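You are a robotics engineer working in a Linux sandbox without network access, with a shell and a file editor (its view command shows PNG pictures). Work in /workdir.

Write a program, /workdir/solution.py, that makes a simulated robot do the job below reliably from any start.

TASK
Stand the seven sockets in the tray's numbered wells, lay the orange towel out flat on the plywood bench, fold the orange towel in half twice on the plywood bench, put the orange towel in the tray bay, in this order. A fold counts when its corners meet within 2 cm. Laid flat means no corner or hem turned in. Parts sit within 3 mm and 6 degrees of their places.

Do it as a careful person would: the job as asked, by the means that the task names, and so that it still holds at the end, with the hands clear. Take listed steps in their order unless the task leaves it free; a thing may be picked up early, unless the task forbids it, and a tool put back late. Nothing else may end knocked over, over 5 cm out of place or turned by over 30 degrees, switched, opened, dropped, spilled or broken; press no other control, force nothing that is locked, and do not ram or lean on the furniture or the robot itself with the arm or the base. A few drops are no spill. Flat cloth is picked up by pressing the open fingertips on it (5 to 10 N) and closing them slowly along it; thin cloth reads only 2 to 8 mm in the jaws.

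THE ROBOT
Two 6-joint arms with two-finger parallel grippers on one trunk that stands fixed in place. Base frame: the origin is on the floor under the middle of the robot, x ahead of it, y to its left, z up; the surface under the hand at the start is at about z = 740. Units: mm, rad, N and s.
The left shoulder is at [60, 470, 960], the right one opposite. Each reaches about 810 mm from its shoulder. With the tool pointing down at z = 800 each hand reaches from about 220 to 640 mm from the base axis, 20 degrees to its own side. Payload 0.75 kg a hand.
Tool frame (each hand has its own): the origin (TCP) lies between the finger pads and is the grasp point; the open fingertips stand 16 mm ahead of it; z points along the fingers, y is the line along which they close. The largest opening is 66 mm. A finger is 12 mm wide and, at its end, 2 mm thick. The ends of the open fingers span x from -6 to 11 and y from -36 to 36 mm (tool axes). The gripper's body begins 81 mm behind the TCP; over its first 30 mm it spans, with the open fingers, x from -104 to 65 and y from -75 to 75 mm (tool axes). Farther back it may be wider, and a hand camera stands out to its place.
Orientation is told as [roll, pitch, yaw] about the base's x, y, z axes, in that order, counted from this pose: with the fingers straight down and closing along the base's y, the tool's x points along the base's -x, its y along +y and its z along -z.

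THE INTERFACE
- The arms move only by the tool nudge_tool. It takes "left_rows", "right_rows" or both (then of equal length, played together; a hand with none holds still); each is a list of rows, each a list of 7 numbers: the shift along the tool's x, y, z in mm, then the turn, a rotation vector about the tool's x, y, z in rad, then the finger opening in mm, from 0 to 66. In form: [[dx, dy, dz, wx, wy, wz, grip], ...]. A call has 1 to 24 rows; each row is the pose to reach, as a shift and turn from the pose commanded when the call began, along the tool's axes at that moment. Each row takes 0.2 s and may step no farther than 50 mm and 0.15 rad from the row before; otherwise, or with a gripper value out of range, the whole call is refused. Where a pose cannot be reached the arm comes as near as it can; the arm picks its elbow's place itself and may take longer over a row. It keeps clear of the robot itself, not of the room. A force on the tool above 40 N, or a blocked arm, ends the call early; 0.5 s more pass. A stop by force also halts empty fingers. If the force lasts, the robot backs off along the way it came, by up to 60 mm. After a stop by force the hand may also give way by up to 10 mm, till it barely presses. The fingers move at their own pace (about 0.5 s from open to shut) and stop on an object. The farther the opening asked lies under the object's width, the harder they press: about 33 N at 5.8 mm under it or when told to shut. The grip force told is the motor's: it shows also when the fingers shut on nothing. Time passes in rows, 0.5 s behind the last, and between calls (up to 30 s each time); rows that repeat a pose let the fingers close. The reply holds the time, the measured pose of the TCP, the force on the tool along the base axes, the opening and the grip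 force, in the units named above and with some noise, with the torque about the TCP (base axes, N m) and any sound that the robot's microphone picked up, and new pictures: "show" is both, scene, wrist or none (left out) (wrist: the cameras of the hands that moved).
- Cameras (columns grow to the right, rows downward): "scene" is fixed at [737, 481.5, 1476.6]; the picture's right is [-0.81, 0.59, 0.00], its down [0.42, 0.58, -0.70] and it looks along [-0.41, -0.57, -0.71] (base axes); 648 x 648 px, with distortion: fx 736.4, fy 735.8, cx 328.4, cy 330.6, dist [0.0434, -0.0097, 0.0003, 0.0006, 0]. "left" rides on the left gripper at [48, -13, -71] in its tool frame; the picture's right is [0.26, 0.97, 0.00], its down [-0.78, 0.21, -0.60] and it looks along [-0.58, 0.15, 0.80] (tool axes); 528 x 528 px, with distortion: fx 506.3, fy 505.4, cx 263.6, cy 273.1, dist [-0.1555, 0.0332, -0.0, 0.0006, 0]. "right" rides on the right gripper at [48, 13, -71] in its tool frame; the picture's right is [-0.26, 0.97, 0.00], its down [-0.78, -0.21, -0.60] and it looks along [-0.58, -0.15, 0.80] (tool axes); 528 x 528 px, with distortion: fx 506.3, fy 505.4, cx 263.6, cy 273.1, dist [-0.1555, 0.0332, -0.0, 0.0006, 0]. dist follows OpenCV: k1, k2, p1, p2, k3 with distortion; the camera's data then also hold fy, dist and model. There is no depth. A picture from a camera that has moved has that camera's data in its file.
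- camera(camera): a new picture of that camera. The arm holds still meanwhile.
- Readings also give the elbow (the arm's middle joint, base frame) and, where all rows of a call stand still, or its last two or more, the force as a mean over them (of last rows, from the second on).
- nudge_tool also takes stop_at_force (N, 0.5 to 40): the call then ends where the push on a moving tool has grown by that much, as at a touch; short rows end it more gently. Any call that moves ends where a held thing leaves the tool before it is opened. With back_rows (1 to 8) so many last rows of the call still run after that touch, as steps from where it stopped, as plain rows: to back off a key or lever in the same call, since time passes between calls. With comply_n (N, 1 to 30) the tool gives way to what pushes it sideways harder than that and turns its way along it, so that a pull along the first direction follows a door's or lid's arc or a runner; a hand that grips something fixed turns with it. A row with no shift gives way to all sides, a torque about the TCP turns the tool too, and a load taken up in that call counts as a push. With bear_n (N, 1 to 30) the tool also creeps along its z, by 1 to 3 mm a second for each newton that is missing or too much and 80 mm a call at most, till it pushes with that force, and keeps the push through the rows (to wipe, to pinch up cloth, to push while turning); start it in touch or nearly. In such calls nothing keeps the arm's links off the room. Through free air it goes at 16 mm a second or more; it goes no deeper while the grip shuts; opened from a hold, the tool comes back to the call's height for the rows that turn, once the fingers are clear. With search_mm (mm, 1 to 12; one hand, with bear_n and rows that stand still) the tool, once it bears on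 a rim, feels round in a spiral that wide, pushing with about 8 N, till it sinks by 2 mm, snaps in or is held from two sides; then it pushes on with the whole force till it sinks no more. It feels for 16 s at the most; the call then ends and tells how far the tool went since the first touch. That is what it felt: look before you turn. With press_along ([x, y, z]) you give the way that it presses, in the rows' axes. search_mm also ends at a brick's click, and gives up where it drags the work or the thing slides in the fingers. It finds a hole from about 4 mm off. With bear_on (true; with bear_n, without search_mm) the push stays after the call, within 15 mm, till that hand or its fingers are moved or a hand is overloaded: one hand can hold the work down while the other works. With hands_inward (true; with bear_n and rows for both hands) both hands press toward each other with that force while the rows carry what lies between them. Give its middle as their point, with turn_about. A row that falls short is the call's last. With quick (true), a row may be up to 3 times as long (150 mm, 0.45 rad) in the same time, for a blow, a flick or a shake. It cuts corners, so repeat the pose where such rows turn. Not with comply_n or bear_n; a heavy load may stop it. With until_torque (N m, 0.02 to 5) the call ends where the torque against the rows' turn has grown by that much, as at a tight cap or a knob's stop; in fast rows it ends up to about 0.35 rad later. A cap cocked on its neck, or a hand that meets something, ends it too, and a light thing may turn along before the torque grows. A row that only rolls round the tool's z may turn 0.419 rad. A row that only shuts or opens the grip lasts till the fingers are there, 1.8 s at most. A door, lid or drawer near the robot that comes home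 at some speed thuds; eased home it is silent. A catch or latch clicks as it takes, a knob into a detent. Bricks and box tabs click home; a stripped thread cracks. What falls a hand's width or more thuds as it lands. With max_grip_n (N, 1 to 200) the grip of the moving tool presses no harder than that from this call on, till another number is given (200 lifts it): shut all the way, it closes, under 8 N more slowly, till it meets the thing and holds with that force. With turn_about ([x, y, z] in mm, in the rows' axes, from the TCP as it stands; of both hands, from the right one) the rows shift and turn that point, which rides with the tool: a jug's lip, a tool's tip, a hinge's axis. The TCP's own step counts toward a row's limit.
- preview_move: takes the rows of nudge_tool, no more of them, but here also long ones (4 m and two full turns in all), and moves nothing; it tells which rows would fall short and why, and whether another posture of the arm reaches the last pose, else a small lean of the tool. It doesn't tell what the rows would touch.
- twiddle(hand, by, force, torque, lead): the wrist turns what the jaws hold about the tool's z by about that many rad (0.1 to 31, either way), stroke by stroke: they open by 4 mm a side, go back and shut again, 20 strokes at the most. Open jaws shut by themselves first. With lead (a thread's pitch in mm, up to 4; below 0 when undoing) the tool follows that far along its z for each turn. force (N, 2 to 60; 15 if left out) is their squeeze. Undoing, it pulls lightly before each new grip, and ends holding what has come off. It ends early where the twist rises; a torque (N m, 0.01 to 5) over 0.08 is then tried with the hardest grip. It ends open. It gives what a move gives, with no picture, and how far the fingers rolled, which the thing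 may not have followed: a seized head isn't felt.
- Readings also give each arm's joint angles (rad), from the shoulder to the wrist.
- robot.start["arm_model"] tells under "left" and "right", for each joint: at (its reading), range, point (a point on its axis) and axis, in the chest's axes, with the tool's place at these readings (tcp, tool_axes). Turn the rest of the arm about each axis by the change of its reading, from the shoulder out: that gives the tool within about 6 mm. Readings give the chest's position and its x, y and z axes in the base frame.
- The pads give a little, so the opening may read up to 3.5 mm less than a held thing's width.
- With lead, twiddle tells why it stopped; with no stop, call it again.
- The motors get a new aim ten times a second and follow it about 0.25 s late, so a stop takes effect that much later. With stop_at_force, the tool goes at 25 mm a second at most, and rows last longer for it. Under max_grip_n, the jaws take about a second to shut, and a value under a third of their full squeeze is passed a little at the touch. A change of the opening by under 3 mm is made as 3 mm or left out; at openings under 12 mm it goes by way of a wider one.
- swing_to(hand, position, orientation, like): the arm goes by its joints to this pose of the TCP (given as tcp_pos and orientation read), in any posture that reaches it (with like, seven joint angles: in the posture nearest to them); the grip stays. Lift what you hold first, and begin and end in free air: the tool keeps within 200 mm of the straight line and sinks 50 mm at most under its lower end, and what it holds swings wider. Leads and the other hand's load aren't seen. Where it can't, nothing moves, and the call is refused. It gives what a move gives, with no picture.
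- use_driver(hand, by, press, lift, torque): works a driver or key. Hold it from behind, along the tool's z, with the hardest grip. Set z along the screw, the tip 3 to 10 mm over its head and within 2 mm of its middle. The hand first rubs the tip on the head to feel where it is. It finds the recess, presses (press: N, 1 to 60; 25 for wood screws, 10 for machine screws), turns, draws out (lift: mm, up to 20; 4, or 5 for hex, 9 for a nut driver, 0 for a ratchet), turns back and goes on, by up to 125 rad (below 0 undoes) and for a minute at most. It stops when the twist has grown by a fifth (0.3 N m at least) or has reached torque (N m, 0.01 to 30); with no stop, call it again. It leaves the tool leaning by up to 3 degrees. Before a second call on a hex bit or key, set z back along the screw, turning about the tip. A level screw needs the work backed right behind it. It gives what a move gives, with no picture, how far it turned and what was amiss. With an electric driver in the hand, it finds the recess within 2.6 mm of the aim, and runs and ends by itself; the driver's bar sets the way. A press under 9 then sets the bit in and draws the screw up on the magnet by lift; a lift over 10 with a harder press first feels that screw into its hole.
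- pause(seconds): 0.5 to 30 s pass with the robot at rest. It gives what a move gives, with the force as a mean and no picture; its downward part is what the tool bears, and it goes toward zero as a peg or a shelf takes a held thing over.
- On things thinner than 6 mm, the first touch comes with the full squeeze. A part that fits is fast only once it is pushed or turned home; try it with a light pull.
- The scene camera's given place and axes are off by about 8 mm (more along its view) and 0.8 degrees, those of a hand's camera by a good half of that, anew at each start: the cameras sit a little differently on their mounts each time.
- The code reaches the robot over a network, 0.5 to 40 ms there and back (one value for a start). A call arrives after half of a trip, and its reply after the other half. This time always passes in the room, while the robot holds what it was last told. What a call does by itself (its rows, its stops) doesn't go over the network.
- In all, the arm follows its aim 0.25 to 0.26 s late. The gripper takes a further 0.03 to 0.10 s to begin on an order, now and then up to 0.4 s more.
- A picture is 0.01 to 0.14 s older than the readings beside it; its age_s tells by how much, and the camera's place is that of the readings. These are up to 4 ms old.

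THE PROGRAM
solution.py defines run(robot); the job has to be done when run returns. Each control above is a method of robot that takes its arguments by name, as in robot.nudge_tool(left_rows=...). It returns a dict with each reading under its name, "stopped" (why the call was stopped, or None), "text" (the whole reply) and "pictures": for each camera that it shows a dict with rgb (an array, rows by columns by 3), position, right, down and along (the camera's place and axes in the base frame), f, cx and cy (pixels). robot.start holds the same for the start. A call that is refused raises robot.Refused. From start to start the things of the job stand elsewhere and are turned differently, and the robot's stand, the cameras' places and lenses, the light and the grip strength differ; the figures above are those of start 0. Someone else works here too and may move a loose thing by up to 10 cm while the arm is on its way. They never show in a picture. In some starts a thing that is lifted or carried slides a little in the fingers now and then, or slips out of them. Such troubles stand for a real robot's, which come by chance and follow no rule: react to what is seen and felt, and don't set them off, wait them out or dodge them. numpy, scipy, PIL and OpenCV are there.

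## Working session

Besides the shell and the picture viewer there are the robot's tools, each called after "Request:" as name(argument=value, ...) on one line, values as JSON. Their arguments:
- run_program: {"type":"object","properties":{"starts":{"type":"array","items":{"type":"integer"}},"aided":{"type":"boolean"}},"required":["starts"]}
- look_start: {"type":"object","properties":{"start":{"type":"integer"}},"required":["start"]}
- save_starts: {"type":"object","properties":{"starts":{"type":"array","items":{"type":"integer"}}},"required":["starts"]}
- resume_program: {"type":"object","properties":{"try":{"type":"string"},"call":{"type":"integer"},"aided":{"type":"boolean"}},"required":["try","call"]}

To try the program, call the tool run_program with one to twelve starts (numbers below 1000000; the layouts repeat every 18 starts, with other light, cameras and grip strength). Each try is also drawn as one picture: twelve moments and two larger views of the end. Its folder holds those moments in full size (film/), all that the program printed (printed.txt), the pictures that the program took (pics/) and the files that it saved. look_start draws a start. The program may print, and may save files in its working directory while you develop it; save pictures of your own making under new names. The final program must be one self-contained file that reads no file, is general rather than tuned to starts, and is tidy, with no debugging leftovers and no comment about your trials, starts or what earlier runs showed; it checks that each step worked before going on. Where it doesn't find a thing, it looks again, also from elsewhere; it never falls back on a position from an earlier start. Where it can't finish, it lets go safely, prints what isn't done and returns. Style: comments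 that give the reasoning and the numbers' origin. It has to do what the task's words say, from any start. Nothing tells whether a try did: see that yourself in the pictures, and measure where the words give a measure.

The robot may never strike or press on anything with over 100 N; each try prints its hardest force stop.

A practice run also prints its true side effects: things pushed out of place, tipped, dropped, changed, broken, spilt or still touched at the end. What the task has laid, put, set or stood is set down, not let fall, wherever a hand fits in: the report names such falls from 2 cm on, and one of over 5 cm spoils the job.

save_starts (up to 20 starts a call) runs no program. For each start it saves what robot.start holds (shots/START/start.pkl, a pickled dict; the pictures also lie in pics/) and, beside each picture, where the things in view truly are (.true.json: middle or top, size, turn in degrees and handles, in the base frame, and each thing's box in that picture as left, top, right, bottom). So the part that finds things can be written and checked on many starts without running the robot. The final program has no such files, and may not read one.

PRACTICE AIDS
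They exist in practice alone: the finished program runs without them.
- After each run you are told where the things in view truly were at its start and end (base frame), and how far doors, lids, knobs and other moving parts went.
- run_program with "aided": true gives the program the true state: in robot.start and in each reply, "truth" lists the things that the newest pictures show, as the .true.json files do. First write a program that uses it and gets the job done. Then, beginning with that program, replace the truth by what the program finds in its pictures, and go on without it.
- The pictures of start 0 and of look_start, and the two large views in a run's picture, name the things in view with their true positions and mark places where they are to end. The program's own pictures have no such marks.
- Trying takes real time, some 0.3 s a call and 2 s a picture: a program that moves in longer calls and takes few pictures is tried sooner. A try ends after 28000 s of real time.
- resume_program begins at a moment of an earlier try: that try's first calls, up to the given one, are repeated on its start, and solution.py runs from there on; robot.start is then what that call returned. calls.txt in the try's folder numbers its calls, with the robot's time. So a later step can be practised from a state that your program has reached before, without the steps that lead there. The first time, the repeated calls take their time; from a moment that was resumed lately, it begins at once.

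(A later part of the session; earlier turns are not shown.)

```bash
cd /workdir; cat src/b_arm.py src/d_cell.py
```

```text
# ======================================================================================
# The arms
# ======================================================================================

# Tool axes (columns) in the frame of the last link, whose x runs along the fingers.
LINK_TO_TOOL = np.array([[0.0, 0, 1], [0, 1, 0], [-1, 0, 0]])
X_AXIS, Y_AXIS = np.eye(3)[:2]
ROW_MM, ROW_RAD, ROWS = 46.0, 0.135, 24     # a little under nudge_tool's limits

# What lies between the readings and the truth, with the spread to be expected of each.
# Shoulder and elbow are nearly true; the degrees that the tool is off come from the wrist.
JOINTS, TOOL_SHIFT, BASE_SHIFT, CAMERA_TURN = slice(0, 6), slice(6, 9), slice(9, 12), slice(12, 15)
ERROR_SPREAD = np.r_[[0.01] * 3, [0.04] * 3, [5.0] * 3, 3.0, 3.0, 6.0, [0.007] * 3]


def finger_points(opening):
    """Points on the two fingers, which taper to their tips (tool axes; measured in pictures)."""
    return np.array([[(x * (5.4 + 0.19 * s), side * (opening / 2 + y * (2.5 + 0.45 * s)), TIP - s)
                      for s in range(0, 71, 5) for x in (-1, 0, 1) for y in (0, 0.5, 1)] for side in (-1, 1)])


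class Arm:
    """One arm's kinematics, calibration and last command.

    Poses are (position, axes) of the TCP. A read pose is one as the motors tell it; all
    other poses are true ones, in the frame that the calibration shares between the cameras.
    """

    def __init__(self, name, start):
        self.name = name
        self.side = 1 if name == "left" else -1
        model = start["arm_model"][name]
        shoulder, elbow, wrist = (np.array(model["point"][j]) for j in (1, 3, 5))
        self.shoulder = np.array(start["chest position"]) + shoulder @ np.array(start["chest axes"])
        self.upper, self.fore, self.hand = norm(elbow - shoulder), norm(wrist - elbow), norm(model["tcp"] - wrist)
        self.errors = np.zeros(len(ERROR_SPREAD))
        self.note(start)
        self.command = self.read
        self.grip = OPEN
        # The camera's given mount, and its place as the fingertips in its pictures tell it.
        view = View(start["pictures"][name])
        self.mount_pos = self.read[1].T @ (view.pos - self.read[0])
        self.mount_axes = view.axes @ self.read[1]
        self.camera_pos = self.mount_pos.copy()

    def note(self, reply):
        def field(key):
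            return reply[f"{self.name}_{key}"]
        axes = Rotation.from_euler("xyz", field("orientation")).as_matrix() @ FINGERS_DOWN
        self.read = (np.array(field("tcp_pos"), float), axes)
        self.gap = float(field("finger_gap"))
        self.force = np.array(field("ft_force"), float)

    def angles(self, pos, axes):
        """Swing, rise of upper arm and forearm, and the wrist's roll, bend and spin."""
        wrist = pos - self.hand * axes[:, 2] - self.shoulder
        span = min(norm(wrist), self.upper + self.fore - 0.01)
        rise = np.arctan2(wrist[2], norm(wrist[:2]))

        def corner(near, far):
            return np.arccos(np.clip((near ** 2 + span ** 2 - far ** 2) / (2 * near * span), -1, 1))
        swing, fore = bearing(wrist), rise - corner(self.fore, self.upper)
        m = (turn(swing * UP) @ turn(-fore * Y_AXIS)).T @ axes @ LINK_TO_TOOL.T
        return np.array([swing, rise + corner(self.upper, self.fore), fore, np.arctan2(m[1, 0], -m[2, 0]),
                         np.arccos(np.clip(m[0, 0], -1, 1)), np.arctan2(m[0, 1], m[0, 2])])

    def forward(self, angles):
        swing, upper, fore, roll, bend, spin = angles
        out = self.upper * np.cos(upper) + self.fore * np.cos(fore)
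        wrist = out * heading(swing) + (self.upper * np.sin(upper) + self.fore * np.sin(fore)) * UP
        axes = (turn(swing * UP) @ turn(-fore * Y_AXIS) @ turn(roll * X_AXIS) @ turn(bend * Y_AXIS)
                @ turn(spin * X_AXIS) @ LINK_TO_TOOL)
        return self.shoulder + wrist + self.hand * axes[:, 2], axes

    def true_pose(self, read, errors=None):
        errors = self.errors if errors is None else errors
        pos, axes = self.forward(self.angles(*read) + errors[JOINTS])
        return pos + axes @ errors[TOOL_SHIFT] + errors[BASE_SHIFT], axes

    def read_pose(self, pos, axes):
        pos = pos - axes @ self.errors[TOOL_SHIFT] - self.errors[BASE_SHIFT]
        return self.forward(self.angles(pos, axes) - self.errors[JOINTS])

    @property
    def pose(self):
        """Where the tool is."""
        return self.true_pose(self.read)

    @property
    def goal(self):
        """Where the tool is told to be; the soft joints stop some millimetres off it."""
        return self.true_pose(self.command)

    @property
    def tip(self):
        pos, axes = self.pose
        return pos + TIP * axes[:, 2]

    def calibrated(self, view, errors=None):
        """A picture of this hand's camera, with the camera at its true place."""
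        errors = self.errors if errors is None else errors
        axes = view.axes.T @ self.mount_axes
        pos, axes = self.true_pose((view.pos - axes @ self.mount_pos, axes), errors)
        return view.placed(pos + axes @ self.camera_pos, self.mount_axes @ turn(errors[CAMERA_TURN]) @ axes.T)

    def hide_fingers(self, view, opening):
        on_hand = view.placed(self.camera_pos, self.mount_axes)
        for finger in finger_points(opening):
            on_hand.hide(finger, 6)
        view.free = on_hand.free
        return view

    def outward(self, point):
        """Bearing of a point as seen from the shoulder."""
        return bearing(at(point, 0) - self.shoulder)

    def reaches(self, pos, axes, slack=20.0):
        """True if the pose leaves the elbow some slack and the wrist clear of its limits.

        The upper arm stays 0.154 rad over the level at least. The wrist bends by 2.2 rad and
        spins by 3.05 rad at most; nearly straight, its two rolls would swing wildly.
        """
        span = norm(pos - axes @ (self.errors[TOOL_SHIFT] + self.hand * UP) - self.errors[BASE_SHIFT] - self.shoulder)
        if not 200 < span < self.upper + self.fore - slack:
            return False
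        _, upper, _, roll, bend, spin = self.angles(pos, axes)
        return upper > 0.16 + 0.0015 * slack and abs(roll) < 1.3 and 0.25 < bend < 2.05 and abs(spin) < 2.85

    def holding_pose(self, tip, yaw, towards=None, least=0.0, most=1.4, slack=20.0):
        """The most upright pose that brings the fingertips to a point, or None."""
        for lean in np.arange(least, most + 1e-6, 0.02):
            axes = tool_axes(yaw, lean, towards)
            if self.reaches(tip - TIP * axes[:, 2], axes, slack):
                return tip - TIP * axes[:, 2], axes
        return None

    def glide(self, start, end, step=ROW_MM, count=None):
        """Poses along a straight line; the spin keeps within the wrist's range on the way."""
        (lean_a, yaw_a), (lean_b, yaw_b) = lean_and_yaw(start[1]), lean_and_yaw(end[1])
        out_a, out_b = self.outward(start[0]), self.outward(end[0])
        yaw_a, yaw_b = out_a + wrap(yaw_a - out_a), out_b + wrap(yaw_b - out_b)
        sweep = np.hypot(norm(lean_b - lean_a), 1.15 * (yaw_b - yaw_a))
        count = count or max(1, int(np.ceil(max(norm(end[0] - start[0]) / step, sweep / (0.9 * ROW_RAD)))))
        return [(start[0] + k * (end[0] - start[0]),
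                 turn(lean_a + k * (lean_b - lean_a)) @ turn((yaw_a + k * (yaw_b - yaw_a)) * UP) @ FINGERS_DOWN)
                for k in np.arange(1, count + 1) / count]


class Hands:
    """Moves the two arms to true poses and takes calibrated pictures."""

    def __init__(self, robot):
        self.robot = robot
        self.left, self.right = Arm("left", robot.start), Arm("right", robot.start)
        self.arms = (self.left, self.right)
        self.scene_place = None     # the scene camera's true place and axes, once known

    def other(self, arm):
        return self.right if arm is self.left else self.left

    def note(self, reply):
        for arm in self.arms:
            arm.note(reply)
        return reply

    def play(self, paths, grips=None, **options):
        """Run the arms through lists of poses, together. Returns why it stopped, or None.

        grips gives an arm's new opening, as one number or as one for each pose.
        """
        count = max(len(path) for path in paths.values())
        plans = {}
        for arm, path in paths.items():
            grip = np.broadcast_to((grips or {}).get(arm, arm.grip), len(path))
            plan = [(arm.read_pose(*pose), float(np.clip(g, 0, OPEN))) for pose, g in zip(path, grip)]
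            plans[arm] = plan + plan[-1:] * (count - len(plan))
        plans = self.within_limits(plans, 3 if options.get("quick") else 1)
        for first in range(0, len(next(iter(plans.values()))), ROWS):
            rows = {}
            for arm, plan in plans.items():
                pos, axes = arm.command
                rows[arm.name + "_rows"] = [
                    [*map(float, axes.T @ (p - pos)), *map(float, turn_vector(axes.T @ a)), grip]
                    for (p, a), grip in plan[first:first + ROWS]]
                arm.command, arm.grip = plan[first:first + ROWS][-1]
            reply = self.note(self.robot.nudge_tool(**rows, **options))
            dbg_move(self, plans, reply, options)  #DBG
            stopped = reply["stopped"] or ("out of reach" in reply["text"] and "out of reach")
            if stopped or "bear_n" in options:
                for arm in plans:       # the robot has shifted the command to where the tool is
                    arm.command = arm.read
            if stopped:
                return stopped
        return None

    @staticmethod
    def within_limits(plans, pace):
        """Cut rows that are too long into equal parts, alike for both arms."""
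        last = {arm: arm.command for arm in plans}
        out = {arm: [] for arm in plans}
        for rows in zip(*plans.values()):
            steps = {arm: (pose[0] - last[arm][0], turn_vector(pose[1] @ last[arm][1].T))
                     for arm, (pose, _) in zip(plans, rows)}
            parts = 1 + int(max(max(norm(shift) / 49.5, norm(spin) / 0.148) for shift, spin in steps.values()) / pace)
            for arm, (pose, grip) in zip(plans, rows):
                shift, spin = steps[arm]
                out[arm] += [((last[arm][0] + k * shift, turn(k * spin) @ last[arm][1]), grip)
                             for k in np.arange(1, parts + 1) / parts]
                last[arm] = pose
        return out

    def move(self, arm, *poses, grip=None, step=ROW_MM, **options):
        """Move one arm in straight lines through the poses, and let it come to rest."""
        path = [arm.goal]
        for pose in poses:
            path += arm.glide(path[-1], pose, step)
        return self.play({arm: path[1:] + path[-1:]}, None if grip is None else {arm: grip}, **options)

    def creep(self, arm, pose, way, stops, **options):
        """Come to a pose along a direction, halting at these distances before it.

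        Friction leaves the joints behind their command by much the same amount as long as they
        keep their direction, so each step adds the lag that the last one left.
        """
        for distance in stops:
            (pos, axes), (goal_pos, goal_axes) = arm.pose, arm.goal
            self.move(arm, (pose[0] - distance * way + goal_pos - pos, goal_axes @ axes.T @ pose[1]), step=20, **options)
        return arm.pose[0] - pose[0]

    def shift(self, arm, offset, **options):
        pos, axes = arm.goal
        return self.move(arm, (pos + offset, axes), **options)

    def set_grip(self, arm, grip, rows=1, **options):
        return self.play({arm: [arm.goal] * rows}, {arm: grip}, **options)

    def wait(self, seconds):
        self.note(self.robot.pause(seconds=seconds))

    def picture(self, camera):
        return View(self.robot.camera(camera=camera)["pictures"][camera])

    def look(self, arm):
        return arm.hide_fingers(arm.calibrated(self.picture(arm.name)), arm.gap)

    def look_scene(self):
        view = self.picture("scene")
        return view.placed(*self.scene_place) if self.scene_place else view


# The robot's own stand reaches over the bench's near edge up to here (seen in pictures).
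STAND_FRONT, STAND_TOP = 185.0, 835.0


class Cell(Hands):
    """The calibrated robot at its bench."""

    def __init__(self, robot):
        super().__init__(robot)
        self.tray = None

    def park(self, *arms):
        """Swing hands up and out to their own side, clear of the work and the cameras."""
        paths = {}
        for arm in arms:
            pos, axes = arm.goal
            rest = (at(arm.shoulder + [270, -70 * arm.side, 0], BENCH + 290), tool_axes(-0.3 * arm.side, 0.25))
            if norm(pos - rest[0]) > 30:
                high = (at(pos, max(pos[2], BENCH + 150)), axes)
                paths[arm] = (arm.glide(arm.goal, high) if pos[2] < BENCH + 145 else []) + arm.glide(high, rest)
        if paths:
            self.play(paths, {arm: OPEN for arm in paths})

    def viewpoint(self, arm, target, distance, axes):
        """The pose with these axes from which the camera sees the target clear of the fingers."""
        sight = unit(axes @ arm.mount_axes.T @ [0, -0.12, 1])
        pos = target - distance * sight - axes @ arm.camera_pos
        # 110 mm over the bench clears all that stands on it, a heap of cloth included.
        clear = pos[2] > BENCH + 110 + TIP and pos[0] > 210
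        return (pos, axes) if clear and arm.reaches(pos, axes) else None

    def overhead(self, arm, target, distance, sight=-UP):
        """The reachable pose that sees the target most nearly along a line of sight, or None."""
        out, best = arm.outward(target), (np.inf, None)
        now = wrap(lean_and_yaw(arm.goal[1])[1] - out)
        for spin in np.arange(-2.7, 2.71, 0.3):
            leans = [(0, 0)] + [(a, b) for a in (0.2, 0.4, 0.55, 0.7) for b in np.arange(12) * np.pi / 6]
            for lean, towards in leans:
                axes = tool_axes(out + spin, lean, out + towards)
                steep = unit(axes @ arm.mount_axes.T @ [0, -0.12, 1]) @ sight
                cost = np.arccos(min(steep, 1.0)) + 0.06 * abs(spin - now)
                if cost < best[0]:
                    pose = self.viewpoint(arm, target, distance, axes)
                    best = (cost, pose) if pose else best
        return best[1]

    def travel(self, arm, pose, **options):
        """Go to a pose by a way that passes over all that stands on the bench."""
        (pos, axes), high = arm.goal, BENCH + 115
        corners = [(at(pos, high), axes)] * bool(pos[2] < high) + [(at(pose[0], high), pose[1])] * bool(pose[0][2] < high)
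        return self.move(arm, *corners, pose, pose, **options)

    def look_down(self, target, distance, sight=-UP):
        """Bring the nearer hand's camera over a point. Returns that arm, or None."""
        for arm in sorted(self.arms, key=lambda arm: norm(arm.shoulder - target)):
            pose = self.overhead(arm, target, distance, sight)
            if pose:
                self.park(self.other(arm))
                self.travel(arm, pose, grip=OPEN)
                return arm
        return None

    def clearance(self, pose, opening, sockets, cloth=()):
        """How far the hand in this pose keeps from bench, tray, robot's stand, sockets and cloth."""
        body = [(x, y, z) for x in (-104, -20, 65) for y in (-75, -38, 0, 38, 75) for z in (-81, -111)] + [(75, 0, -55)]
        points = pose[0] + np.vstack([*finger_points(opening), body]) @ pose[1].T
        local = self.tray.local(points)
        # Heights are held better than places, so they count threefold.
        wall = (local[:, 0] > 110) | ((np.abs(local[:, 1]) > TRAY_HALF[1] - TRAY_WALL - 4) & (local[:, 0] > TRAY_ROW_END - 4))
        top = np.where(wall, TRAY_WALL_TOP, np.where(local[:, 0] < TRAY_ROW_END + 4, TRAY_ROW_TOP - 3, TRAY_FLOOR))
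        gaps = [np.maximum(self.tray.distance(points), 3 * (local[:, 2] - top)), 3 * local[:, 2],
                np.maximum(points[:, 0] - STAND_FRONT, points[:, 2] - STAND_TOP)]
        gaps += [socket.distance(points) for socket in sockets]
        gaps += [(np.abs((socket.body() - pose[0]) @ pose[1] - [-20, 0, -140]) - [85, 75, 59]).max(1) for socket in sockets]
        if len(cloth):      # cloth gives way, so it only has to stay out from between the fingers and under the body
            cloth = (np.array(cloth) - pose[0]) @ pose[1]
            gaps.append(4 + 0.4 * np.maximum(np.maximum(np.abs(cloth[:, 0]) - 8, np.abs(cloth[:, 1]) - opening / 2), 0))
            gaps.append(4 + 0.4 * np.maximum((np.abs(cloth - [-20, 0, -110]) - [100, 85, 45]).max(1), 0))
        return min(gap.min() for gap in gaps)

    def find_tray(self):
        """The tray (None if it does not show) and the scene picture that it was sought in."""
        view = self.picture("scene")
        score, tray, _ = match_row(view, np.array([420.0, 100, 0]), 350, np.radians(np.arange(-30, 31, 2.0)))[0]
        dbg("tray", score, tray.pos, tray.yaw)  #DBG
        return tray if score > 0.15 else None, view

    def tour(self, arm, tray, opening):
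        """Pictures of the tray from postures in which each wrist joint shows its offset."""
        views = []
        for spin, lean, towards in ((0, 0, 0), (0.7, 0.45, -2.0), (1.4, 0.3, 0), (2.4, 0.55, 0), (0.3, 0.3, 0.5),
                                    (-0.7, 0.45, 2.0), (-1.4, 0.35, -0.5), (-2.3, 0.55, 0.2), (0, 0.3, np.pi)):
            poses = (self.viewpoint(arm, target, distance, tool_axes(out + spin * arm.side, lean, out + towards * arm.side))
                     for along in (0, 50, 100) for distance in (270, 330, 400)
                     for target in [tray.place(-70, along * arm.side, 20)] for out in [arm.outward(target)])
            pose = next((pose for pose in poses if pose), None)
            if pose:
                self.travel(arm, pose, grip=opening)
                views.append(self.picture(arm.name))
        self.park(arm)
        return views

    def measure_arms(self):
        """Look at the tray from several postures of each arm and solve for the arms' errors.

        True if the pictures agree; they do not, for one, if the tray was moved in between.
        """
        tray, scene = self.find_tray()
        pictures = []
        for arm in self.arms if tray else ():
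            arm.errors = 0 * arm.errors
            for opening in (OPEN, 40.0):    # wide open, a finger may lie outside the picture
                views = self.tour(arm, tray, opening)
                if len(views) > 1 and fit_fingertips(arm, views, opening):
                    pictures += [(arm, arm.hide_fingers(view, opening)) for view in views]
                    break
        fits = [snap_to_tray(arm.calibrated(view), tray) for arm, view in pictures]
        for _ in range(3):
            sightings = [(arm, view, *fit[:2]) for (arm, view), fit in zip(pictures, fits) if fit[2] > 80]
            if {sighting[0] for sighting in sightings} != set(self.arms):
                return False
            tray, misses = solve_calibration(self.arms, tray, sightings)
            fits = [fit_to_tray(arm.calibrated(view), tray, (6, 4, 3, 2), [0.01] * 3 + [3.0] * 3) for arm, view in pictures]
        self.tray = tray
        dbg("calibrated", self.tray.pos, self.tray.yaw, misses, [s[0].name[0] for s in sightings], len(pictures))  #DBG
        for arm in self.arms: dbg(arm.name, np.degrees(arm.errors[:6]), arm.errors[6:12], np.degrees(arm.errors[12:]))  #DBG
        _, seen, _ = match_row(scene, self.tray.well(17), 60, self.tray.yaw + np.radians(np.arange(-3, 3.1, 0.5)))[0]  #DBG
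        scene = scene.moved(np.r_[0, 0, self.tray.yaw - seen.yaw, self.tray.well(17) - seen.well(17)], seen.well(17))  #DBG
        scene, _, agree = fit_to_tray(scene, self.tray, (5, 3, 2), [0.01] * 3 + [8.0] * 3)  #DBG
        self.scene_place = (scene.pos, scene.axes)  #DBG
        return (misses < 6).sum() > 0.8 * len(pictures)

    def calibrate(self):
        for attempt in range(3):
            self.park(*self.arms)
            for arm in self.arms if attempt else ():    # in case it was the arms that hid the tray
                self.shift(arm, [-40 * attempt, 50 * attempt * arm.side, 0])
            if self.measure_arms():
                return
        raise Stuck("the cameras do not show the tray well enough to go by")
```

```bash
cd /workdir; cat dev/t15.py dev/tw.py dev/harness.py dev/mk.sh; cat dev/lg.sh dev/res.sh
```

```text
P = {'dx': 30, 'dy': 6, 'fx': 5, 'fy': 34, 'hold': 55}; CAP = 1150
def closeups(c, shape, before, stage):
    if before == 0:
        if stage == 1: tell(c, 'flat')
    elif shape.area < 0.6 * LONG * SHORT and before in (1, 2, 3):
        T, _ = towel(c); tips = shape.corners(); tell(c, f'RESULT{before}')
        near = [min(tips, key=lambda t: norm(t.point - p)) for p in T]
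        for tip in {id(t): t for t in near}.values() if len({id(t) for t in near}) <= 2 else ():
            for sight in ([-UP] if before == 1 else [-UP, unit(tip.inward - 1.2 * UP)]):
                arm = c.look_down(tip.point + 25 * tip.inward + 15 * UP, 240, sight)
                if arm: c.look(arm)
        if stage == before + 1: checkpoint(c, f's{stage}_{DEV["calls"]}')
    if DEV['t'] > CAP and stage in (0, 1): raise Stuck('time')
def experiment(robot):
    c = Job(robot); c.calibrate(); k = int(abs(robot.start['left_tcp_pos'][0]) * 10)
    try: c.stand_sockets()
    except Stuck as e: dbg('STUCK', e)
    c.park(*c.arms); checkpoint(c, 'sockets'); c.look_scene(); report_sockets(c)
    try:
        while True:
            pass
            shape = c.handle_towel(); dbg('DONE')
            if DEV['t'] > CAP - 200: break
            c.upset(shape)
    except Stuck as e: dbg('STUCK', e)
    c.give_up_hold(); c.review_wells(); c.park(*c.arms); tell(c, 'END'); report_sockets(c)
def towel(c):
    t = DEV['truth']['orange towel']; return np.array([mine(c, p) for p in t['own_corners']]), t
def snap(c, note='', *arms):
    c.look_scene()
    for a in arms: c.look(a)
    P, t = towel(c); dbg('TOWEL', note, P.round().tolist(), 'open', t.get('lies_open'), 'top', t.get('top_z'), 'sides', np.linalg.norm(P - np.roll(P, -1, 0), axis=1), [a.gap for a in c.arms]); return P
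def over(c, arm, target, h=420):
    pose = c.overhead(arm, target, h)
    if pose: c.travel(arm, pose, grip=OPEN); return c.look(arm)
def yaw_of(arm): return lean_and_yaw(arm.goal[1])[1]
SCANS = []
def dbg_snap(c, note):
    if DEV['truth']: snap(c, note)
def dbg_scan(c, grid, mask, shape):
    P = None
    if 'orange towel' in DEV['truth']:
        P, t = towel(c); dbg('SCAN area', round(shape.area / LONG / SHORT, 3), 'open', t.get('lies_open'), 'top', t.get('top_z'), P.round().tolist(), np.linalg.norm(P - np.roll(P, -1, 0), axis=1))
    else: dbg('SCAN area', round(shape.area / LONG / SHORT, 3))
    for tip in shape.tips()[:6]:
        d = np.linalg.norm((P - tip.point)[:, :2], axis=1) if P is not None else np.zeros(1)
        dbg('      tip', tip.point[:2], float(tip.score), np.array(tip.features) * [57.3, 1, 1, 1], f'c{d.argmin()} {d.min():.0f}')
    SCANS.append(dict(call=DEV['calls'], low=grid.low, mask=np.packbits(mask), shape=mask.shape, truth=P)); pickle.dump(SCANS, open('scans.pkl', 'wb'))
def spots(c, P): q = c.tray.local(P); return np.c_[q[:, 0] + 250, -TRAY_HALF[1] - q[:, 1], q[:, 2]].round().astype(int).tolist()
def tell(c, note):
    c.look_scene(); P, t = towel(c); dbg('TOWEL', note, spots(c, P), 'open', t.get('lies_open'), 'top', t.get('top_z'), 'tips', spots(c, np.array([a.tip for a in c.arms])), [a.gap for a in c.arms]); return P
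def pull(c, arm, point, inward, target, inset=INSET, lift=18, look=False):
    hold = at(point, BENCH) + inset * inward; pose = c.pinch_pose(arm, hold, inward)[1]
    if pose is None: dbg('no pose'); return
    ok = c.pinch(arm, pose); y = yaw_of(arm)
    if look: c.look(arm)
    goal = at(target, BENCH) + inset * inward
    s = c.sweep({arm: [(hold + lift * UP, y), (goal + lift * UP, y), (goal + 6 * UP, y)]}, speed=100)
    if look: c.look(arm)
    c.release(arm); dbg('pulled', ok, s)
class Job(SocketWork, TowelWork): pass
def report_sockets(c):
    c.look_scene()
    T = DEV['truth']['call-out tray']; tr = Tray(*T['centre'][:2], np.radians(T['yaw'] + 90))
    out = []
    for z in SIZES:
        t = sock(z); e = np.array(t['centre']) - (tr.well(z) + (HEIGHT[z] / 2 - WELL_DEPTH) * UP)
        out.append(f"{z}:{norm(e):.1f}/{t.get('tilt')}")
    dbg('SOCKETS', ' '.join(out), T['centre'], T['yaw'])
def next_params():
    import json
    q = json.load(open('/workdir/dev/queue.json')); P = q.pop(0) if len(q) > 1 else q[0]
    try: json.dump(q, open('/workdir/dev/queue.json', 'w'))
    except Exception as e: dbg('queue not writable', e)
    dbg('PARAMS', P); return P
def true_corners(c):
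    P, _ = towel(c); m = P.mean(0)
    P = P[np.argsort([(bearing(p - m) - np.pi / 2) % (2 * np.pi) for p in P])]
    return [Tip(at(p, BENCH), unit(at(unit(P[k - 1] - p) + unit(P[(k + 1) % 4] - p), 0)), 1.0) for k, p in enumerate(P)]
# ---- development only ----
import pickle, time, os, traceback, sys
np.set_printoptions(precision=1, suppress=True, linewidth=220)
LOG = open('log.txt', 'w'); PICS = []; DEV = {'calls': 0, 'tag': '', 'truth': {}, 't': 0, 'n': {}}
def dbg(*a):
    print(f"[{DEV['calls']} {DEV['t']:.0f}s]", *[f'{x:.2f}' if isinstance(x, float) else x for x in a], file=LOG, flush=True)
def dbg_move(hands, plans, reply, options):
    for arm in plans:
        p, R = arm.pose; g, G = arm.goal
        dbg('   mv', arm.name[0], 'tip', arm.tip, 'goal-p', g - p, 'rot', np.degrees(turn_vector(G @ R.T)), 'F', arm.force, 'gap', arm.gap,
            reply['stopped'] or '', [l for l in reply['text'].split('\n') if not l.startswith(('left_', 'right_', 'chest', 't:')) and 'joints allow' not in l] or '')
def dbg_img(name, img):
    DEV['k'] = DEV.get('k', 0) + 1
    cv2.imwrite(f"dbg_{DEV['calls']:03d}_{name}.jpg", img[..., ::-1] if img.ndim == 3 else img)
class Spy:
    def __init__(s, robot): s.r = robot; s.start = robot.start; s.Refused = robot.Refused; s.note(robot.start)
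    def note(s, res):
        DEV['t'] = res.get('t', DEV['t'])
        for t in res.get('truth', None) or []: DEV['truth'][t['name']] = t
    def __getattr__(s, name):
        def call(**kw):
            res = getattr(s.r, name)(**kw); DEV['calls'] += 1; s.note(res); return res
        return call
def spy_pictures():
    def wrap_(fn, kind):
        def inner(self, *a):
            v = fn(self, *a); DEV['tag'] = sys._getframe(1).f_code.co_name
            cam = a[0].name if a else 'scene'
            PICS.append(dict(call=DEV['calls'], cam=cam, tag=DEV['tag'], png=cv2.imencode('.png', v.rgb, [cv2.IMWRITE_PNG_COMPRESSION, 1])[1], pos=v.pos, axes=v.axes, focal=v.focal, centre=v.centre, dist=v.dist,
                             free=np.packbits(v.free), truth=dict(DEV['truth']), poses={m.name: (*m.pose, m.gap) for m in self.arms}, tray=self.tray and (*self.tray.pos[:2], self.tray.yaw)))
            return v
        return inner
    Hands.look = wrap_(Hands.look, 'hand'); Hands.look_scene = wrap_(Hands.look_scene, 'scene')
spy_pictures()
def freeze(o):
    if isinstance(o, (Arm, Tray)): return {'__cls__': type(o).__name__, **o.__dict__}
    return o
def thaw(o):
    if isinstance(o, dict) and '__cls__' in o:
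        x = object.__new__(globals()[o['__cls__']]); x.__dict__.update({k: v for k, v in o.items() if k != '__cls__'}); return x
    return o
def checkpoint(cell, name):
    st = {k: freeze(v) for k, v in cell.__dict__.items() if k not in ('robot', 'arms') and isinstance(freeze(v), (dict, tuple, list, set, float, int, np.ndarray, type(None))) and k not in ('loose',)}
    try: pickle.dump((DEV['calls'], st, DEV['truth']), open(f'ck_{name}.pkl', 'wb'))
    except Exception as e: dbg('checkpoint failed', e)
    dbg('CHECKPOINT', name, DEV['calls'])
def restore(robot, cls, base=None, call=0):
    import glob
    best, dist = None, 10
    for f in sorted(glob.glob('/workdir/runs/*/ck_*.pkl'), key=os.path.getmtime):
        n, st, tr = pickle.load(open(f, 'rb'))
        if 'left_tcp_pos' not in robot.start: continue
        d = max(np.abs(st[h]['read'][0] - robot.start[h + '_tcp_pos']).max() for h in ('left', 'right'))
        if d <= dist + 0.01: best, dist = (f, n, st, tr), d
    dbg('match', dist, robot.start.get('t'), robot.start.get('left_tcp_pos'), robot.start.get('right_tcp_pos'))
    if base: best = (base, call, *pickle.load(open(glob.glob(f'/workdir/runs/{base}*/ck_*.pkl')[0], 'rb'))[1:])
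    f, n, st, tr = best
    cell = object.__new__(cls); cell.__dict__.update({k: thaw(v) for k, v in st.items()}); cell.robot = robot; cell.arms = (cell.left, cell.right)
    if base:
        for arm in cell.arms: arm.note(robot.start); arm.command = arm.read; arm.grip = 0.0 if arm.gap < 20 else arm.gap
    cell.let_go_at = []
    DEV['calls'] = n; DEV['truth'] = {**tr, **DEV['truth']}; dbg('restored', f)
    return cell
def true_of(cell, name):
    t = DEV['truth'][name]; return t
def shift_of(cell): return at(cell.tray.pos - DEV['truth']['call-out tray']['centre'], 0)
WORDS = dict(zip(SIZES, 'eleven thirteen fifteen seventeen nineteen twenty-two twenty-four'.split()))
def run(robot):
    t0 = time.time()
    try: experiment(Spy(robot))
    except Exception: print(traceback.format_exc()[-1200:]); dbg(traceback.format_exc())
    finally:
        pickle.dump(PICS, open('views.pkl', 'wb')); dbg('real time', time.time() - t0)
def mine(cell, p):
    """truth frame -> my frame"""
    T = DEV['truth']['call-out tray']['centre']; return cell.tray.place(p[0] - T[0], p[1] - T[1], p[2] - BENCH)
def sock(size): return DEV['truth'][WORDS[size] + ' millimetre socket']
#!/bin/bash
cd /workdir; cat src/[a-y]_*.py dev/harness.py dev/tw.py dev/$1.py > solution.py; python3 dev/names.py solution.py; date
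#!/bin/bash
# short log: lg.sh RUN [from-call]
f=$(ls -d /workdir/runs/$1*|head -1)/log.txt
awk -v n=${2:-0} '{c=substr($1,2)+0; if (c>=n || $1 !~ /^\[/) print}' $f | grep -v "   tip\|   sink" | grep -v "   mv" | sed 's/\.0\([],]\)/\1/g; s/array//g; s/  */ /g' | cut -c1-${3:-190}
awk -v n=${2:-0} '{c=substr($1,2)+0; if (c>=n) print}' $f | grep "reach\|stopped" | sed 's/goal-p.*gap/gap/; s/; the commanded.*//' | cut -c1-150
#!/bin/bash
for d in $(ls -d /workdir/runs/$1_*); do echo "== $(basename $d) stages: $(grep STAGE $d/log.txt | awk '{printf "%s", $5}') $(grep 'CHECKPOINT sockets' $d/log.txt | cut -d' ' -f1-2) $(grep 'STUCK\|Error' $d/log.txt | tr '\n' ' ')"; grep "RESULT" $d/log.txt | sed 's/ tips.*//; s/\.00//g; s/, /,/g; s/TOWEL //; s/ open [0-9.]*//' | cut -c1-150; done
```

```bash
cd /workdir; cp -r src src_bak_2030; sed -n 262,278p src/f_towel.py; cat dev/lib.py; cat dev/q11.py | head -40; cat src/a_geometry.py
```

```text
        self.pinch(arm, pose, END_PINCH[layers][1], 10.0, way - abs(pose[1][2, 1]) * UP)
        return arm.gap > 2.0 * layers - (layers == 1)

    def sweep(self, routes, speed=150.0, **options):
        """Lead the fingertips through lists of (point, yaw), the arms in step, at this many mm/s."""
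        routes = {arm: [(arm.goal[0] + TIP * arm.goal[1][:, 2], lean_and_yaw(arm.goal[1])[1])] + list(route)
                  for arm, route in routes.items()}
        paths = {arm: [] for arm in routes}
        for leg in range(len(next(iter(routes.values()))) - 1):
            count = max(int(np.ceil(norm(route[leg + 1][0] - route[leg][0]) / (0.2 * speed) + 1e-6)) for route in routes.values())
            for arm, route in routes.items():
                (a, _), (b, _) = route[leg:leg + 2]
                yaw_a, yaw_b = (arm.outward(p) + wrap(yaw - arm.outward(p)) for p, yaw in route[leg:leg + 2])
                for k in np.arange(1, count + 1) / count:
                    paths[arm].append(self.carrying_pose(arm, a + k * (b - a), yaw_a + k * (yaw_b - yaw_a)))
        return self.play({arm: path + path[-1:] for arm, path in paths.items()}, **options)

import glob, sys, pickle, json, time
import numpy as np
np.set_printoptions(precision=2, suppress=True, linewidth=200)
def dbg(*a): 
    if VERB[0]: print(*a)
VERB=[True]
def dbg_move(*a): pass
def dbg_pic(*a,**k): pass
def dbg_img(*a,**k): pass
dbg_scan=dbg_snap=dbg_img
for f in sorted(glob.glob('/workdir/src/[a-y]_*.py')): exec(compile(open(f).read(), f, 'exec'))
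from vis import tile, start, truth, loadpic
def views(run):
    out=[]
    for d in pickle.load(open(sorted(glob.glob(f'/workdir/runs/{run}*/views.pkl'),key=len)[0],'rb')):
        v=object.__new__(View); v.__dict__.update(d); v.rgb=cv2.imdecode(d['png'],1); n=v.rgb.shape[0]; v.edge_maps={}
        v.free=np.unpackbits(d['free'])[:n*n].reshape(n,n).astype(bool)
        v.tray=d['tray'] and Tray(*d['tray']); out.append(v)
    return out
def show(m): return np.ascontiguousarray(m[::-1,::-1])
def label(im,t): 
    im=im.copy(); cv2.putText(im,str(t),(4,16),0,.55,(0,0,0),3); cv2.putText(im,str(t),(4,16),0,.55,(255,255,0),1); return im
WORDS = dict(zip(SIZES, 'eleven thirteen fifteen seventeen nineteen twenty-two twenty-four'.split()))

def mine(v,p):
    T=v.truth['call-out tray']['centre']; return v.tray.place(p[0]-T[0],p[1]-T[1],p[2]-BENCH)
def sock(v,z): return v.truth[WORDS[z]+' millimetre socket']
def dots(im,v,P,col=(0,255,0),r=12,k=1,off=(0,0)):
    for p in v.project(P):
        if abs(p).max()<2000: cv2.circle(im,(int(((p[0]-off[0]+.5)*k-.5)*16),int(((p[1]-off[1]+.5)*k-.5)*16)),r,col,-1,cv2.LINE_AA,4)
def crop_socket(v,s,text='',n=300):
    P=s.outline(v.pos)[0]+s.top; px=v.project(P); c=(px.max(0)+px.min(0))/2; w=int(max(np.ptp(px,axis=0).max()*1.25,40)); o=(c-w/2).astype(int)
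    im=cv2.getRectSubPix(v.rgb,(w,w),(o[0]+(w-1)/2,o[1]+(w-1)/2)); im=cv2.resize((255*(im/255.)**.7).astype(np.uint8),(n,n),interpolation=cv2.INTER_CUBIC)
    dots(im,v,P,k=n/w,off=o,r=16); return label(im,text)
def thaw(o):
    if isinstance(o, dict) and '__cls__' in o:
        x = object.__new__(globals()[o['__cls__']]); x.__dict__.update({k: v for k, v in o.items() if k != '__cls__'}); return x
    return o
def cell(path='/workdir/runs/011_start7/ck_sockets.pkl', cls=None):
    n,st,tr=pickle.load(open(path,'rb'))
    c=object.__new__(cls or TowelWork); c.__dict__.update({k:thaw(v) for k,v in st.items()}); c.arms=(c.left,c.right); return c
from lib import *
VERB[0]=False
import os
for f in ['042_start43','042_start49','042_start39','042_start47','042_start41','042_start38','042_start37']:
    c=cell(f'/workdir/runs/{f}/ck_sockets.pkl'); L=c.left; print(f,c.tray.pos.round())
    for side in (36,50):
      row=[]
      for z in (14,40,70):
        yaw=-np.pi/2+c.tray.yaw
        def ok(x):
            p=L.holding_pose(c.spot(x,side,z),yaw,L.outward(c.spot(x,side)),most=1.7,slack=10)
            return p and c.clearance(p,4,c.in_wells())>3
        row.append(next((x for x in range(390,40,-5) if ok(x)),None))
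      print('  side',side,'max x at z 14/40/70',row)
    # diag lay clearance
    for side in (44,24):
        out=[]
        for x,z in ((200,160),(102,45),(85,45),(62,10),(45,10)):
            p=c.carrying_pose(L,c.spot(x,side,z),-np.pi/4); out.append(round(c.clearance(p,4,c.in_wells())))
        print('  diag',side,out)
    # release roll
    for side in (36,50):
        for x in (75,100):
            res=None
            for roll in np.arange(.12,-.5,-.06):
                for pitch in np.arange(0,.8,.03):
                    way=-heading(c.tray.yaw); axes=turn(roll*np.cross(way,UP))@tool_axes(-np.pi/2+c.tray.yaw,pitch)
                    pos=c.spot(x,side,12)-TIP*axes[:,2]
                    if L.reaches(pos,axes) and c.clearance((pos,axes),4,c.in_wells())>3: res=(round(roll,2),round(pitch,2)); break
                if res: break
            print('  rel',side,x,res,end=';')
    print()
import cv2
import numpy as np
from scipy import ndimage
from scipy.spatial.transform import Rotation

# ======================================================================================
# Geometry and pictures
# ======================================================================================

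BENCH = 740.0                       # height of the bench top; calibration takes up any offset
TIP = 16.0                          # the fingertips stand this far ahead of the TCP
OPEN = 66.0                         # largest opening of the fingers
UP = np.array([0.0, 0.0, 1.0])
FINGERS_DOWN = np.diag([-1.0, 1.0, -1.0])   # tool axes (columns) at roll = pitch = yaw = 0


class Stuck(Exception):
    """A step cannot be finished; the text says why."""


def norm(v):
    return float(np.linalg.norm(v))


def unit(v):
    return np.asarray(v, float) / max(norm(v), 1e-9)


def turn(vector):
    """Rotation matrix of a rotation vector."""
    return cv2.Rodrigues(np.array(vector, float))[0]


def turn_vector(matrix):
    return Rotation.from_matrix(matrix).as_rotvec()


def heading(angle):
    """Level unit vector at this angle from the base's x."""
    return np.array([np.cos(angle), np.sin(angle), 0.0])


def bearing(v):
    return float(np.arctan2(v[1], v[0]))


def wrap(angle, period=2 * np.pi):
    return (angle + period / 2) % period - period / 2


def at(xy, z):
    return np.array([xy[0], xy[1], z], float)


def tool_axes(yaw, lean=0.0, towards=None):
    """Fingers down and turned by yaw, then leant so that they point towards a bearing.

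    Leaning towards the yaw itself (the default) keeps the closing line level.
    """
    towards = yaw if towards is None else towards
    return turn(lean * heading(towards - np.pi / 2)) @ turn(yaw * UP) @ FINGERS_DOWN


def lean_and_yaw(axes):
    """The inverse of tool_axes: the lean as a rotation vector, and the yaw."""
    swing = np.cross(-UP, axes[:, 2])
    lean = unit(swing) * np.arctan2(norm(swing), -axes[2, 2])
    return lean, bearing((turn(-lean) @ axes @ FINGERS_DOWN)[:, 0])


def peaks(scores, apart, least=-np.inf):
    """Indices of a map's local maxima, the highest first."""
    found = np.argwhere((scores == ndimage.maximum_filter(scores, 2 * apart + 1)) & (scores > least))
    return sorted(map(tuple, found), key=lambda index: -scores[index])


class View:
    """A picture with its camera's place (pos), axes (rows: right, down, along) and lens."""

    def __init__(self, data):
        self.rgb = np.asarray(data["rgb"])
        self.pos = np.array(data["position"], float)
        self.axes = Rotation.from_matrix([data["right"], data["down"], data["along"]]).as_matrix()
        self.focal = np.array([data["f"], data.get("fy", data["f"])], float)
        self.centre = np.array([data["cx"], data["cy"]], float)
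        self.dist = np.array(data.get("dist", np.zeros(5)), float)
        self.free = np.ones(self.rgb.shape[:2], bool)   # False where the fingers hide the room
        self.edge_maps = {}

    def placed(self, pos, axes):
        other = object.__new__(View)
        other.__dict__.update(self.__dict__, pos=pos, axes=axes)
        return other

    def moved(self, step, pivot):
        """The camera turned by step[:3] about pivot and shifted by step[3:]."""
        spin = turn(step[:3])
        return self.placed(pivot + spin @ (self.pos - pivot) + step[3:], self.axes @ spin.T)

    def project(self, points):
        """Pixels of points; those behind the camera or far off its axis land far outside."""
        local = (np.asarray(points, float) - self.pos) @ self.axes.T
        depth = np.maximum(local[..., 2], 1e-3)
        x, y = local[..., 0] / depth, local[..., 1] / depth
        outside = x * x + y * y > 1.0
        x, y = np.where(outside, 0, x), np.where(outside, 0, y)
        k1, k2, p1, p2, k3 = self.dist
        r = x * x + y * y
        bulge = 1 + r * (k1 + r * (k2 + r * k3))
        bent = np.stack([x * bulge + 2 * p1 * x * y + p2 * (r + 2 * x * x),
                         y * bulge + 2 * p2 * x * y + p1 * (r + 2 * y * y)], -1)
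        return np.where(outside[..., None], -1e4, bent * self.focal + self.centre)

    def rays(self, pixels):
        bent = (np.reshape(pixels, (-1, 1, 2)) - self.centre) / self.focal
        flat = cv2.undistortPoints(bent.astype(float), np.eye(3), self.dist)[:, 0]
        return (np.c_[flat, np.ones(len(flat))] @ self.axes).reshape(np.shape(pixels)[:-1] + (3,))

    def hit(self, pixels, z):
        """Where the pixels' rays meet the level plane at height z."""
        rays = self.rays(pixels)
        return self.pos + rays * (z - self.pos[2]) / rays[..., 2:]

    def sees(self, pixels, margin=2):
        rows, columns = self.free.shape
        u, v = np.moveaxis(np.rint(pixels).astype(int), -1, 0)
        inside = (u >= margin) & (u < columns - margin) & (v >= margin) & (v < rows - margin)
        return inside & self.free[np.clip(v, 0, rows - 1), np.clip(u, 0, columns - 1)]

    def hide(self, points, margin=5):
        """Mark what lies behind a convex body, given by points on it, as not seen."""
        pixels = self.project(points).reshape(-1, 2)
        pixels = pixels[pixels[:, 0] > -1e3].astype(np.int32)
        if len(pixels) > 2:
            body, hull = np.zeros(self.free.shape, np.uint8), cv2.convexHull(pixels)
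            cv2.polylines(cv2.fillConvexPoly(body, hull, 1), [hull], True, 1, 2 * margin)
            self.free = self.free & (body == 0)

    def resample(self, points, image=None):
        """The picture (or a map of its size) at a grid of points, and which of them it shows."""
        pixels = self.project(points).astype(np.float32)
        image = self.rgb if image is None else image
        values = cv2.remap(image, pixels[..., 0], pixels[..., 1], cv2.INTER_LINEAR,
                           borderMode=cv2.BORDER_REPLICATE)
        return values, self.sees(pixels)

    def rectified(self, grid, z):
        """The picture as a map of the level plane at height z; it has no camera."""
        flat = self.placed(None, None)
        (flat.rgb, flat.free), flat.edge_maps = self.resample(grid.points(z)), {}
        return flat

    def grey(self):
        grey = cv2.GaussianBlur(self.rgb.astype(np.float32) @ np.float32([0.45, 0.35, 0.2]), (0, 0), 0.7)
        return grey / max(float(np.median(grey[self.free])), 20.0)

    def redness(self, blur=1.0):
        """Hue between yellow (0) and red (1): about 0.4 for plywood, 0.65 for tray and towel."""
        r, g, b = cv2.split(cv2.GaussianBlur(self.rgb.astype(np.float32), (0, 0), blur))
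        return np.clip((r - g) / np.maximum(r - b, 0.15 * r + 4), 0, 1)

    def orange(self, tray):
        """0 on plywood and about 1 on the towel, by the ratio of red to green.

        Where red is overexposed that ratio fails, but the towel still has less blue than wood.
        """
        r, g, b = cv2.split(cv2.GaussianBlur(self.rgb.astype(np.float32), (0, 0), 0.8) + 6)
        red, yellow = np.log(r / g * (285 - g) / (285 - r)), np.log(g / b)     # 285 undoes the roll-off in bright places
        beside = self.placed(self.pos, self.axes)
        beside.hide(np.linspace(tray.corners()[:, None], tray.corners(), 12), 3)
        plywood = beside.free & (red > 0.25) & (red < 0.7)
        wood_red, wood_yellow = (np.median(red[plywood]), np.median(yellow[plywood])) if plywood.sum() > 2000 else (0.5, 0.33)
        orange = np.minimum((red - wood_red) / 1.1, (r - g - 28) / 50 + np.maximum(235 - r, 0) / 40)
        orange = np.maximum(orange, np.clip((r - 240) / 20, 0, 1) * (yellow - wood_yellow - 0.08) / 0.2)
        return np.where(beside.free, orange, (orange - 0.38) / 0.62).astype(np.float32)    # the tray's wood reads 0.2 to 0.5

    def edges(self, blur):
        """Each pixel's edge as a complex number: strength (0 to 1) and its normal's angle doubled."""
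        if blur not in self.edge_maps:
            r, g, b = cv2.split(cv2.GaussianBlur(np.log(self.rgb + np.float32(20)), (0, 0), blur))
            slopes = [cv2.Sobel(c, -1, 1, 0) + 1j * cv2.Sobel(c, -1, 0, 1) for c in ((r + g + b) / 3, r - b)]
            doubled = (slopes[0] ** 2 + 2 * slopes[1] ** 2) * (blur / 8) ** 2
            strength = np.sqrt(np.abs(doubled)) + 1e-6
            self.edge_maps[blur] = doubled / (strength * (strength + 0.03))
        return self.edge_maps[blur]

    def agreement(self, points, ahead, blur):
        """How well rows of model edges (from points to ahead) lie on the picture's: -1 to 1."""
        pixels, edges = self.project(points), self.edges(blur)
        normal = (self.project(ahead) - pixels) @ [1j, -1]
        u, v = np.moveaxis(pixels.astype(np.float32), -1, 0)
        found = cv2.remap(np.dstack([edges.real, edges.imag]).astype(np.float32), u, v, cv2.INTER_LINEAR) @ [1, 1j]
        return ((found * normal.conj() ** 2).real / (np.abs(normal) ** 2 + 1e-9) * self.sees(pixels)).mean(-1)


class Grid:
    """A rectangle of the bench, sampled so that map[i, j] lies at low + step * (i, j)."""

    def __init__(self, low, high, step):
        self.low, self.step = np.array(low[:2], float), step
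        self.shape = tuple(int(n) for n in np.ceil((np.array(high[:2]) - self.low) / step) + 1)

    def points(self, z):
        xy = self.place(np.stack(np.indices(self.shape), -1))
        return np.dstack([xy, np.full(self.shape, float(z))])

    def place(self, index):
        return self.low + self.step * np.asarray(index, float)

    def index(self, points):
        return (np.asarray(points)[..., :2] - self.low) / self.step

    def read(self, values, points, outside=0.0):
        index = np.moveaxis(np.atleast_2d(self.index(points)), -1, 0)
        found = ndimage.map_coordinates(np.asarray(values, np.float32), index, order=1, cval=outside)
        return found.reshape(np.shape(points)[:-1])


class Outline:
    """Sample points of a model's edges, each with the edge's direction and a way across it."""

    def __init__(self):
        self.points, self.along, self.across = np.zeros((3, 0, 3))

    def add(self, points, along, across):
        self.points = np.vstack([self.points, points])
        self.along = np.vstack([self.along, np.broadcast_to(along, np.shape(points))])
        self.across = np.vstack([self.across, np.broadcast_to(across, np.shape(points))])

    def line(self, a, b, across, count, trim=0.08):
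        part = np.linspace(trim, 1 - trim, count)[:, None]
        self.add((1 - part) * a + part * b, unit(np.subtract(b, a)), across)

    def circle(self, centre, radius, count, axes=np.eye(3)):
        angle = np.arange(count) * 2 * np.pi / count
        out = np.c_[np.cos(angle), np.sin(angle), 0 * angle] @ axes.T
        self.add(centre + radius * out, np.cross(axes[:, 2], out), out)

    def seek(self, view, image, reach, rising=True):
        """Look across each point, up to reach pixels either way, for the image's edge.

        With rising, only edges count at which the image grows in the direction across.
        Returns the edges' pixels, their normals and their strength (0 where there is none).
        """
        pixels = view.project(self.points)
        tangent = view.project(self.points + 0.3 * self.along) - pixels
        normal = tangent[:, ::-1] * [1, -1] / (np.linalg.norm(tangent, axis=1)[:, None] + 1e-9)
        side = ((view.project(self.points + 0.3 * self.across) - pixels) * normal).sum(1)
        normal *= np.sign(side)[:, None]
        offsets = np.arange(-reach - 1.5, reach + 1.6, 0.5)
        probes = pixels[:, None] + offsets[:, None] * normal[:, None]
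        slide = normal[:, None, ::-1] * [1, -1]     # averaging along the edge quietens the grain
        profile = sum(ndimage.map_coordinates(image, np.moveaxis(probes + k * slide, -1, 0)[::-1], order=1)
                      for k in (-1, 0, 1)) / 3
        slope = profile[:, 4:] - profile[:, :-4]
        slope = slope if rising else np.abs(slope)
        rows, peak = np.arange(len(slope)), slope[:, 1:-1].argmax(1) + 1
        before, top, after = slope[rows, peak - 1], slope[rows, peak], slope[rows, peak + 1]
        fine = np.clip(0.5 * (before - after) / (before - 2 * top + after - 1e-9), -1, 1)
        offset = offsets[peak + 2] + 0.5 * fine
        found = view.sees(probes[:, 0]) & view.sees(probes[:, -1]) & (top >= before) & (top >= after)
        return pixels + offset[:, None] * normal, normal, np.where(found, np.maximum(top, 0), 0)


def robust_fit(misses, start, spread, width):
    """Improve parameters so that misses(parameters), in pixels, vanish.

    Misses well beyond width count as outliers; spread is how far from zero each parameter is
    expected. Returns the parameters, the misses left and the data's information matrix.
    """
    first = misses(start)
    slopes = np.array([(misses(start + 1e-2 * step) - first) / 1e-2 for step in np.diag(spread)]).T
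    left = first
    for stage in (2.0, 1.5, 1.2, 1.0, 1.0):
        weight = 1 / (1 + (left / (width * stage)) ** 2) ** 2
        information = slopes.T @ (slopes * weight[:, None])
        step = -np.linalg.solve(information + np.eye(len(start)), slopes.T @ (first * weight) + start / spread)
        left = first + slopes @ step
    return start + step * spread, left, information / np.outer(spread, spread)
```

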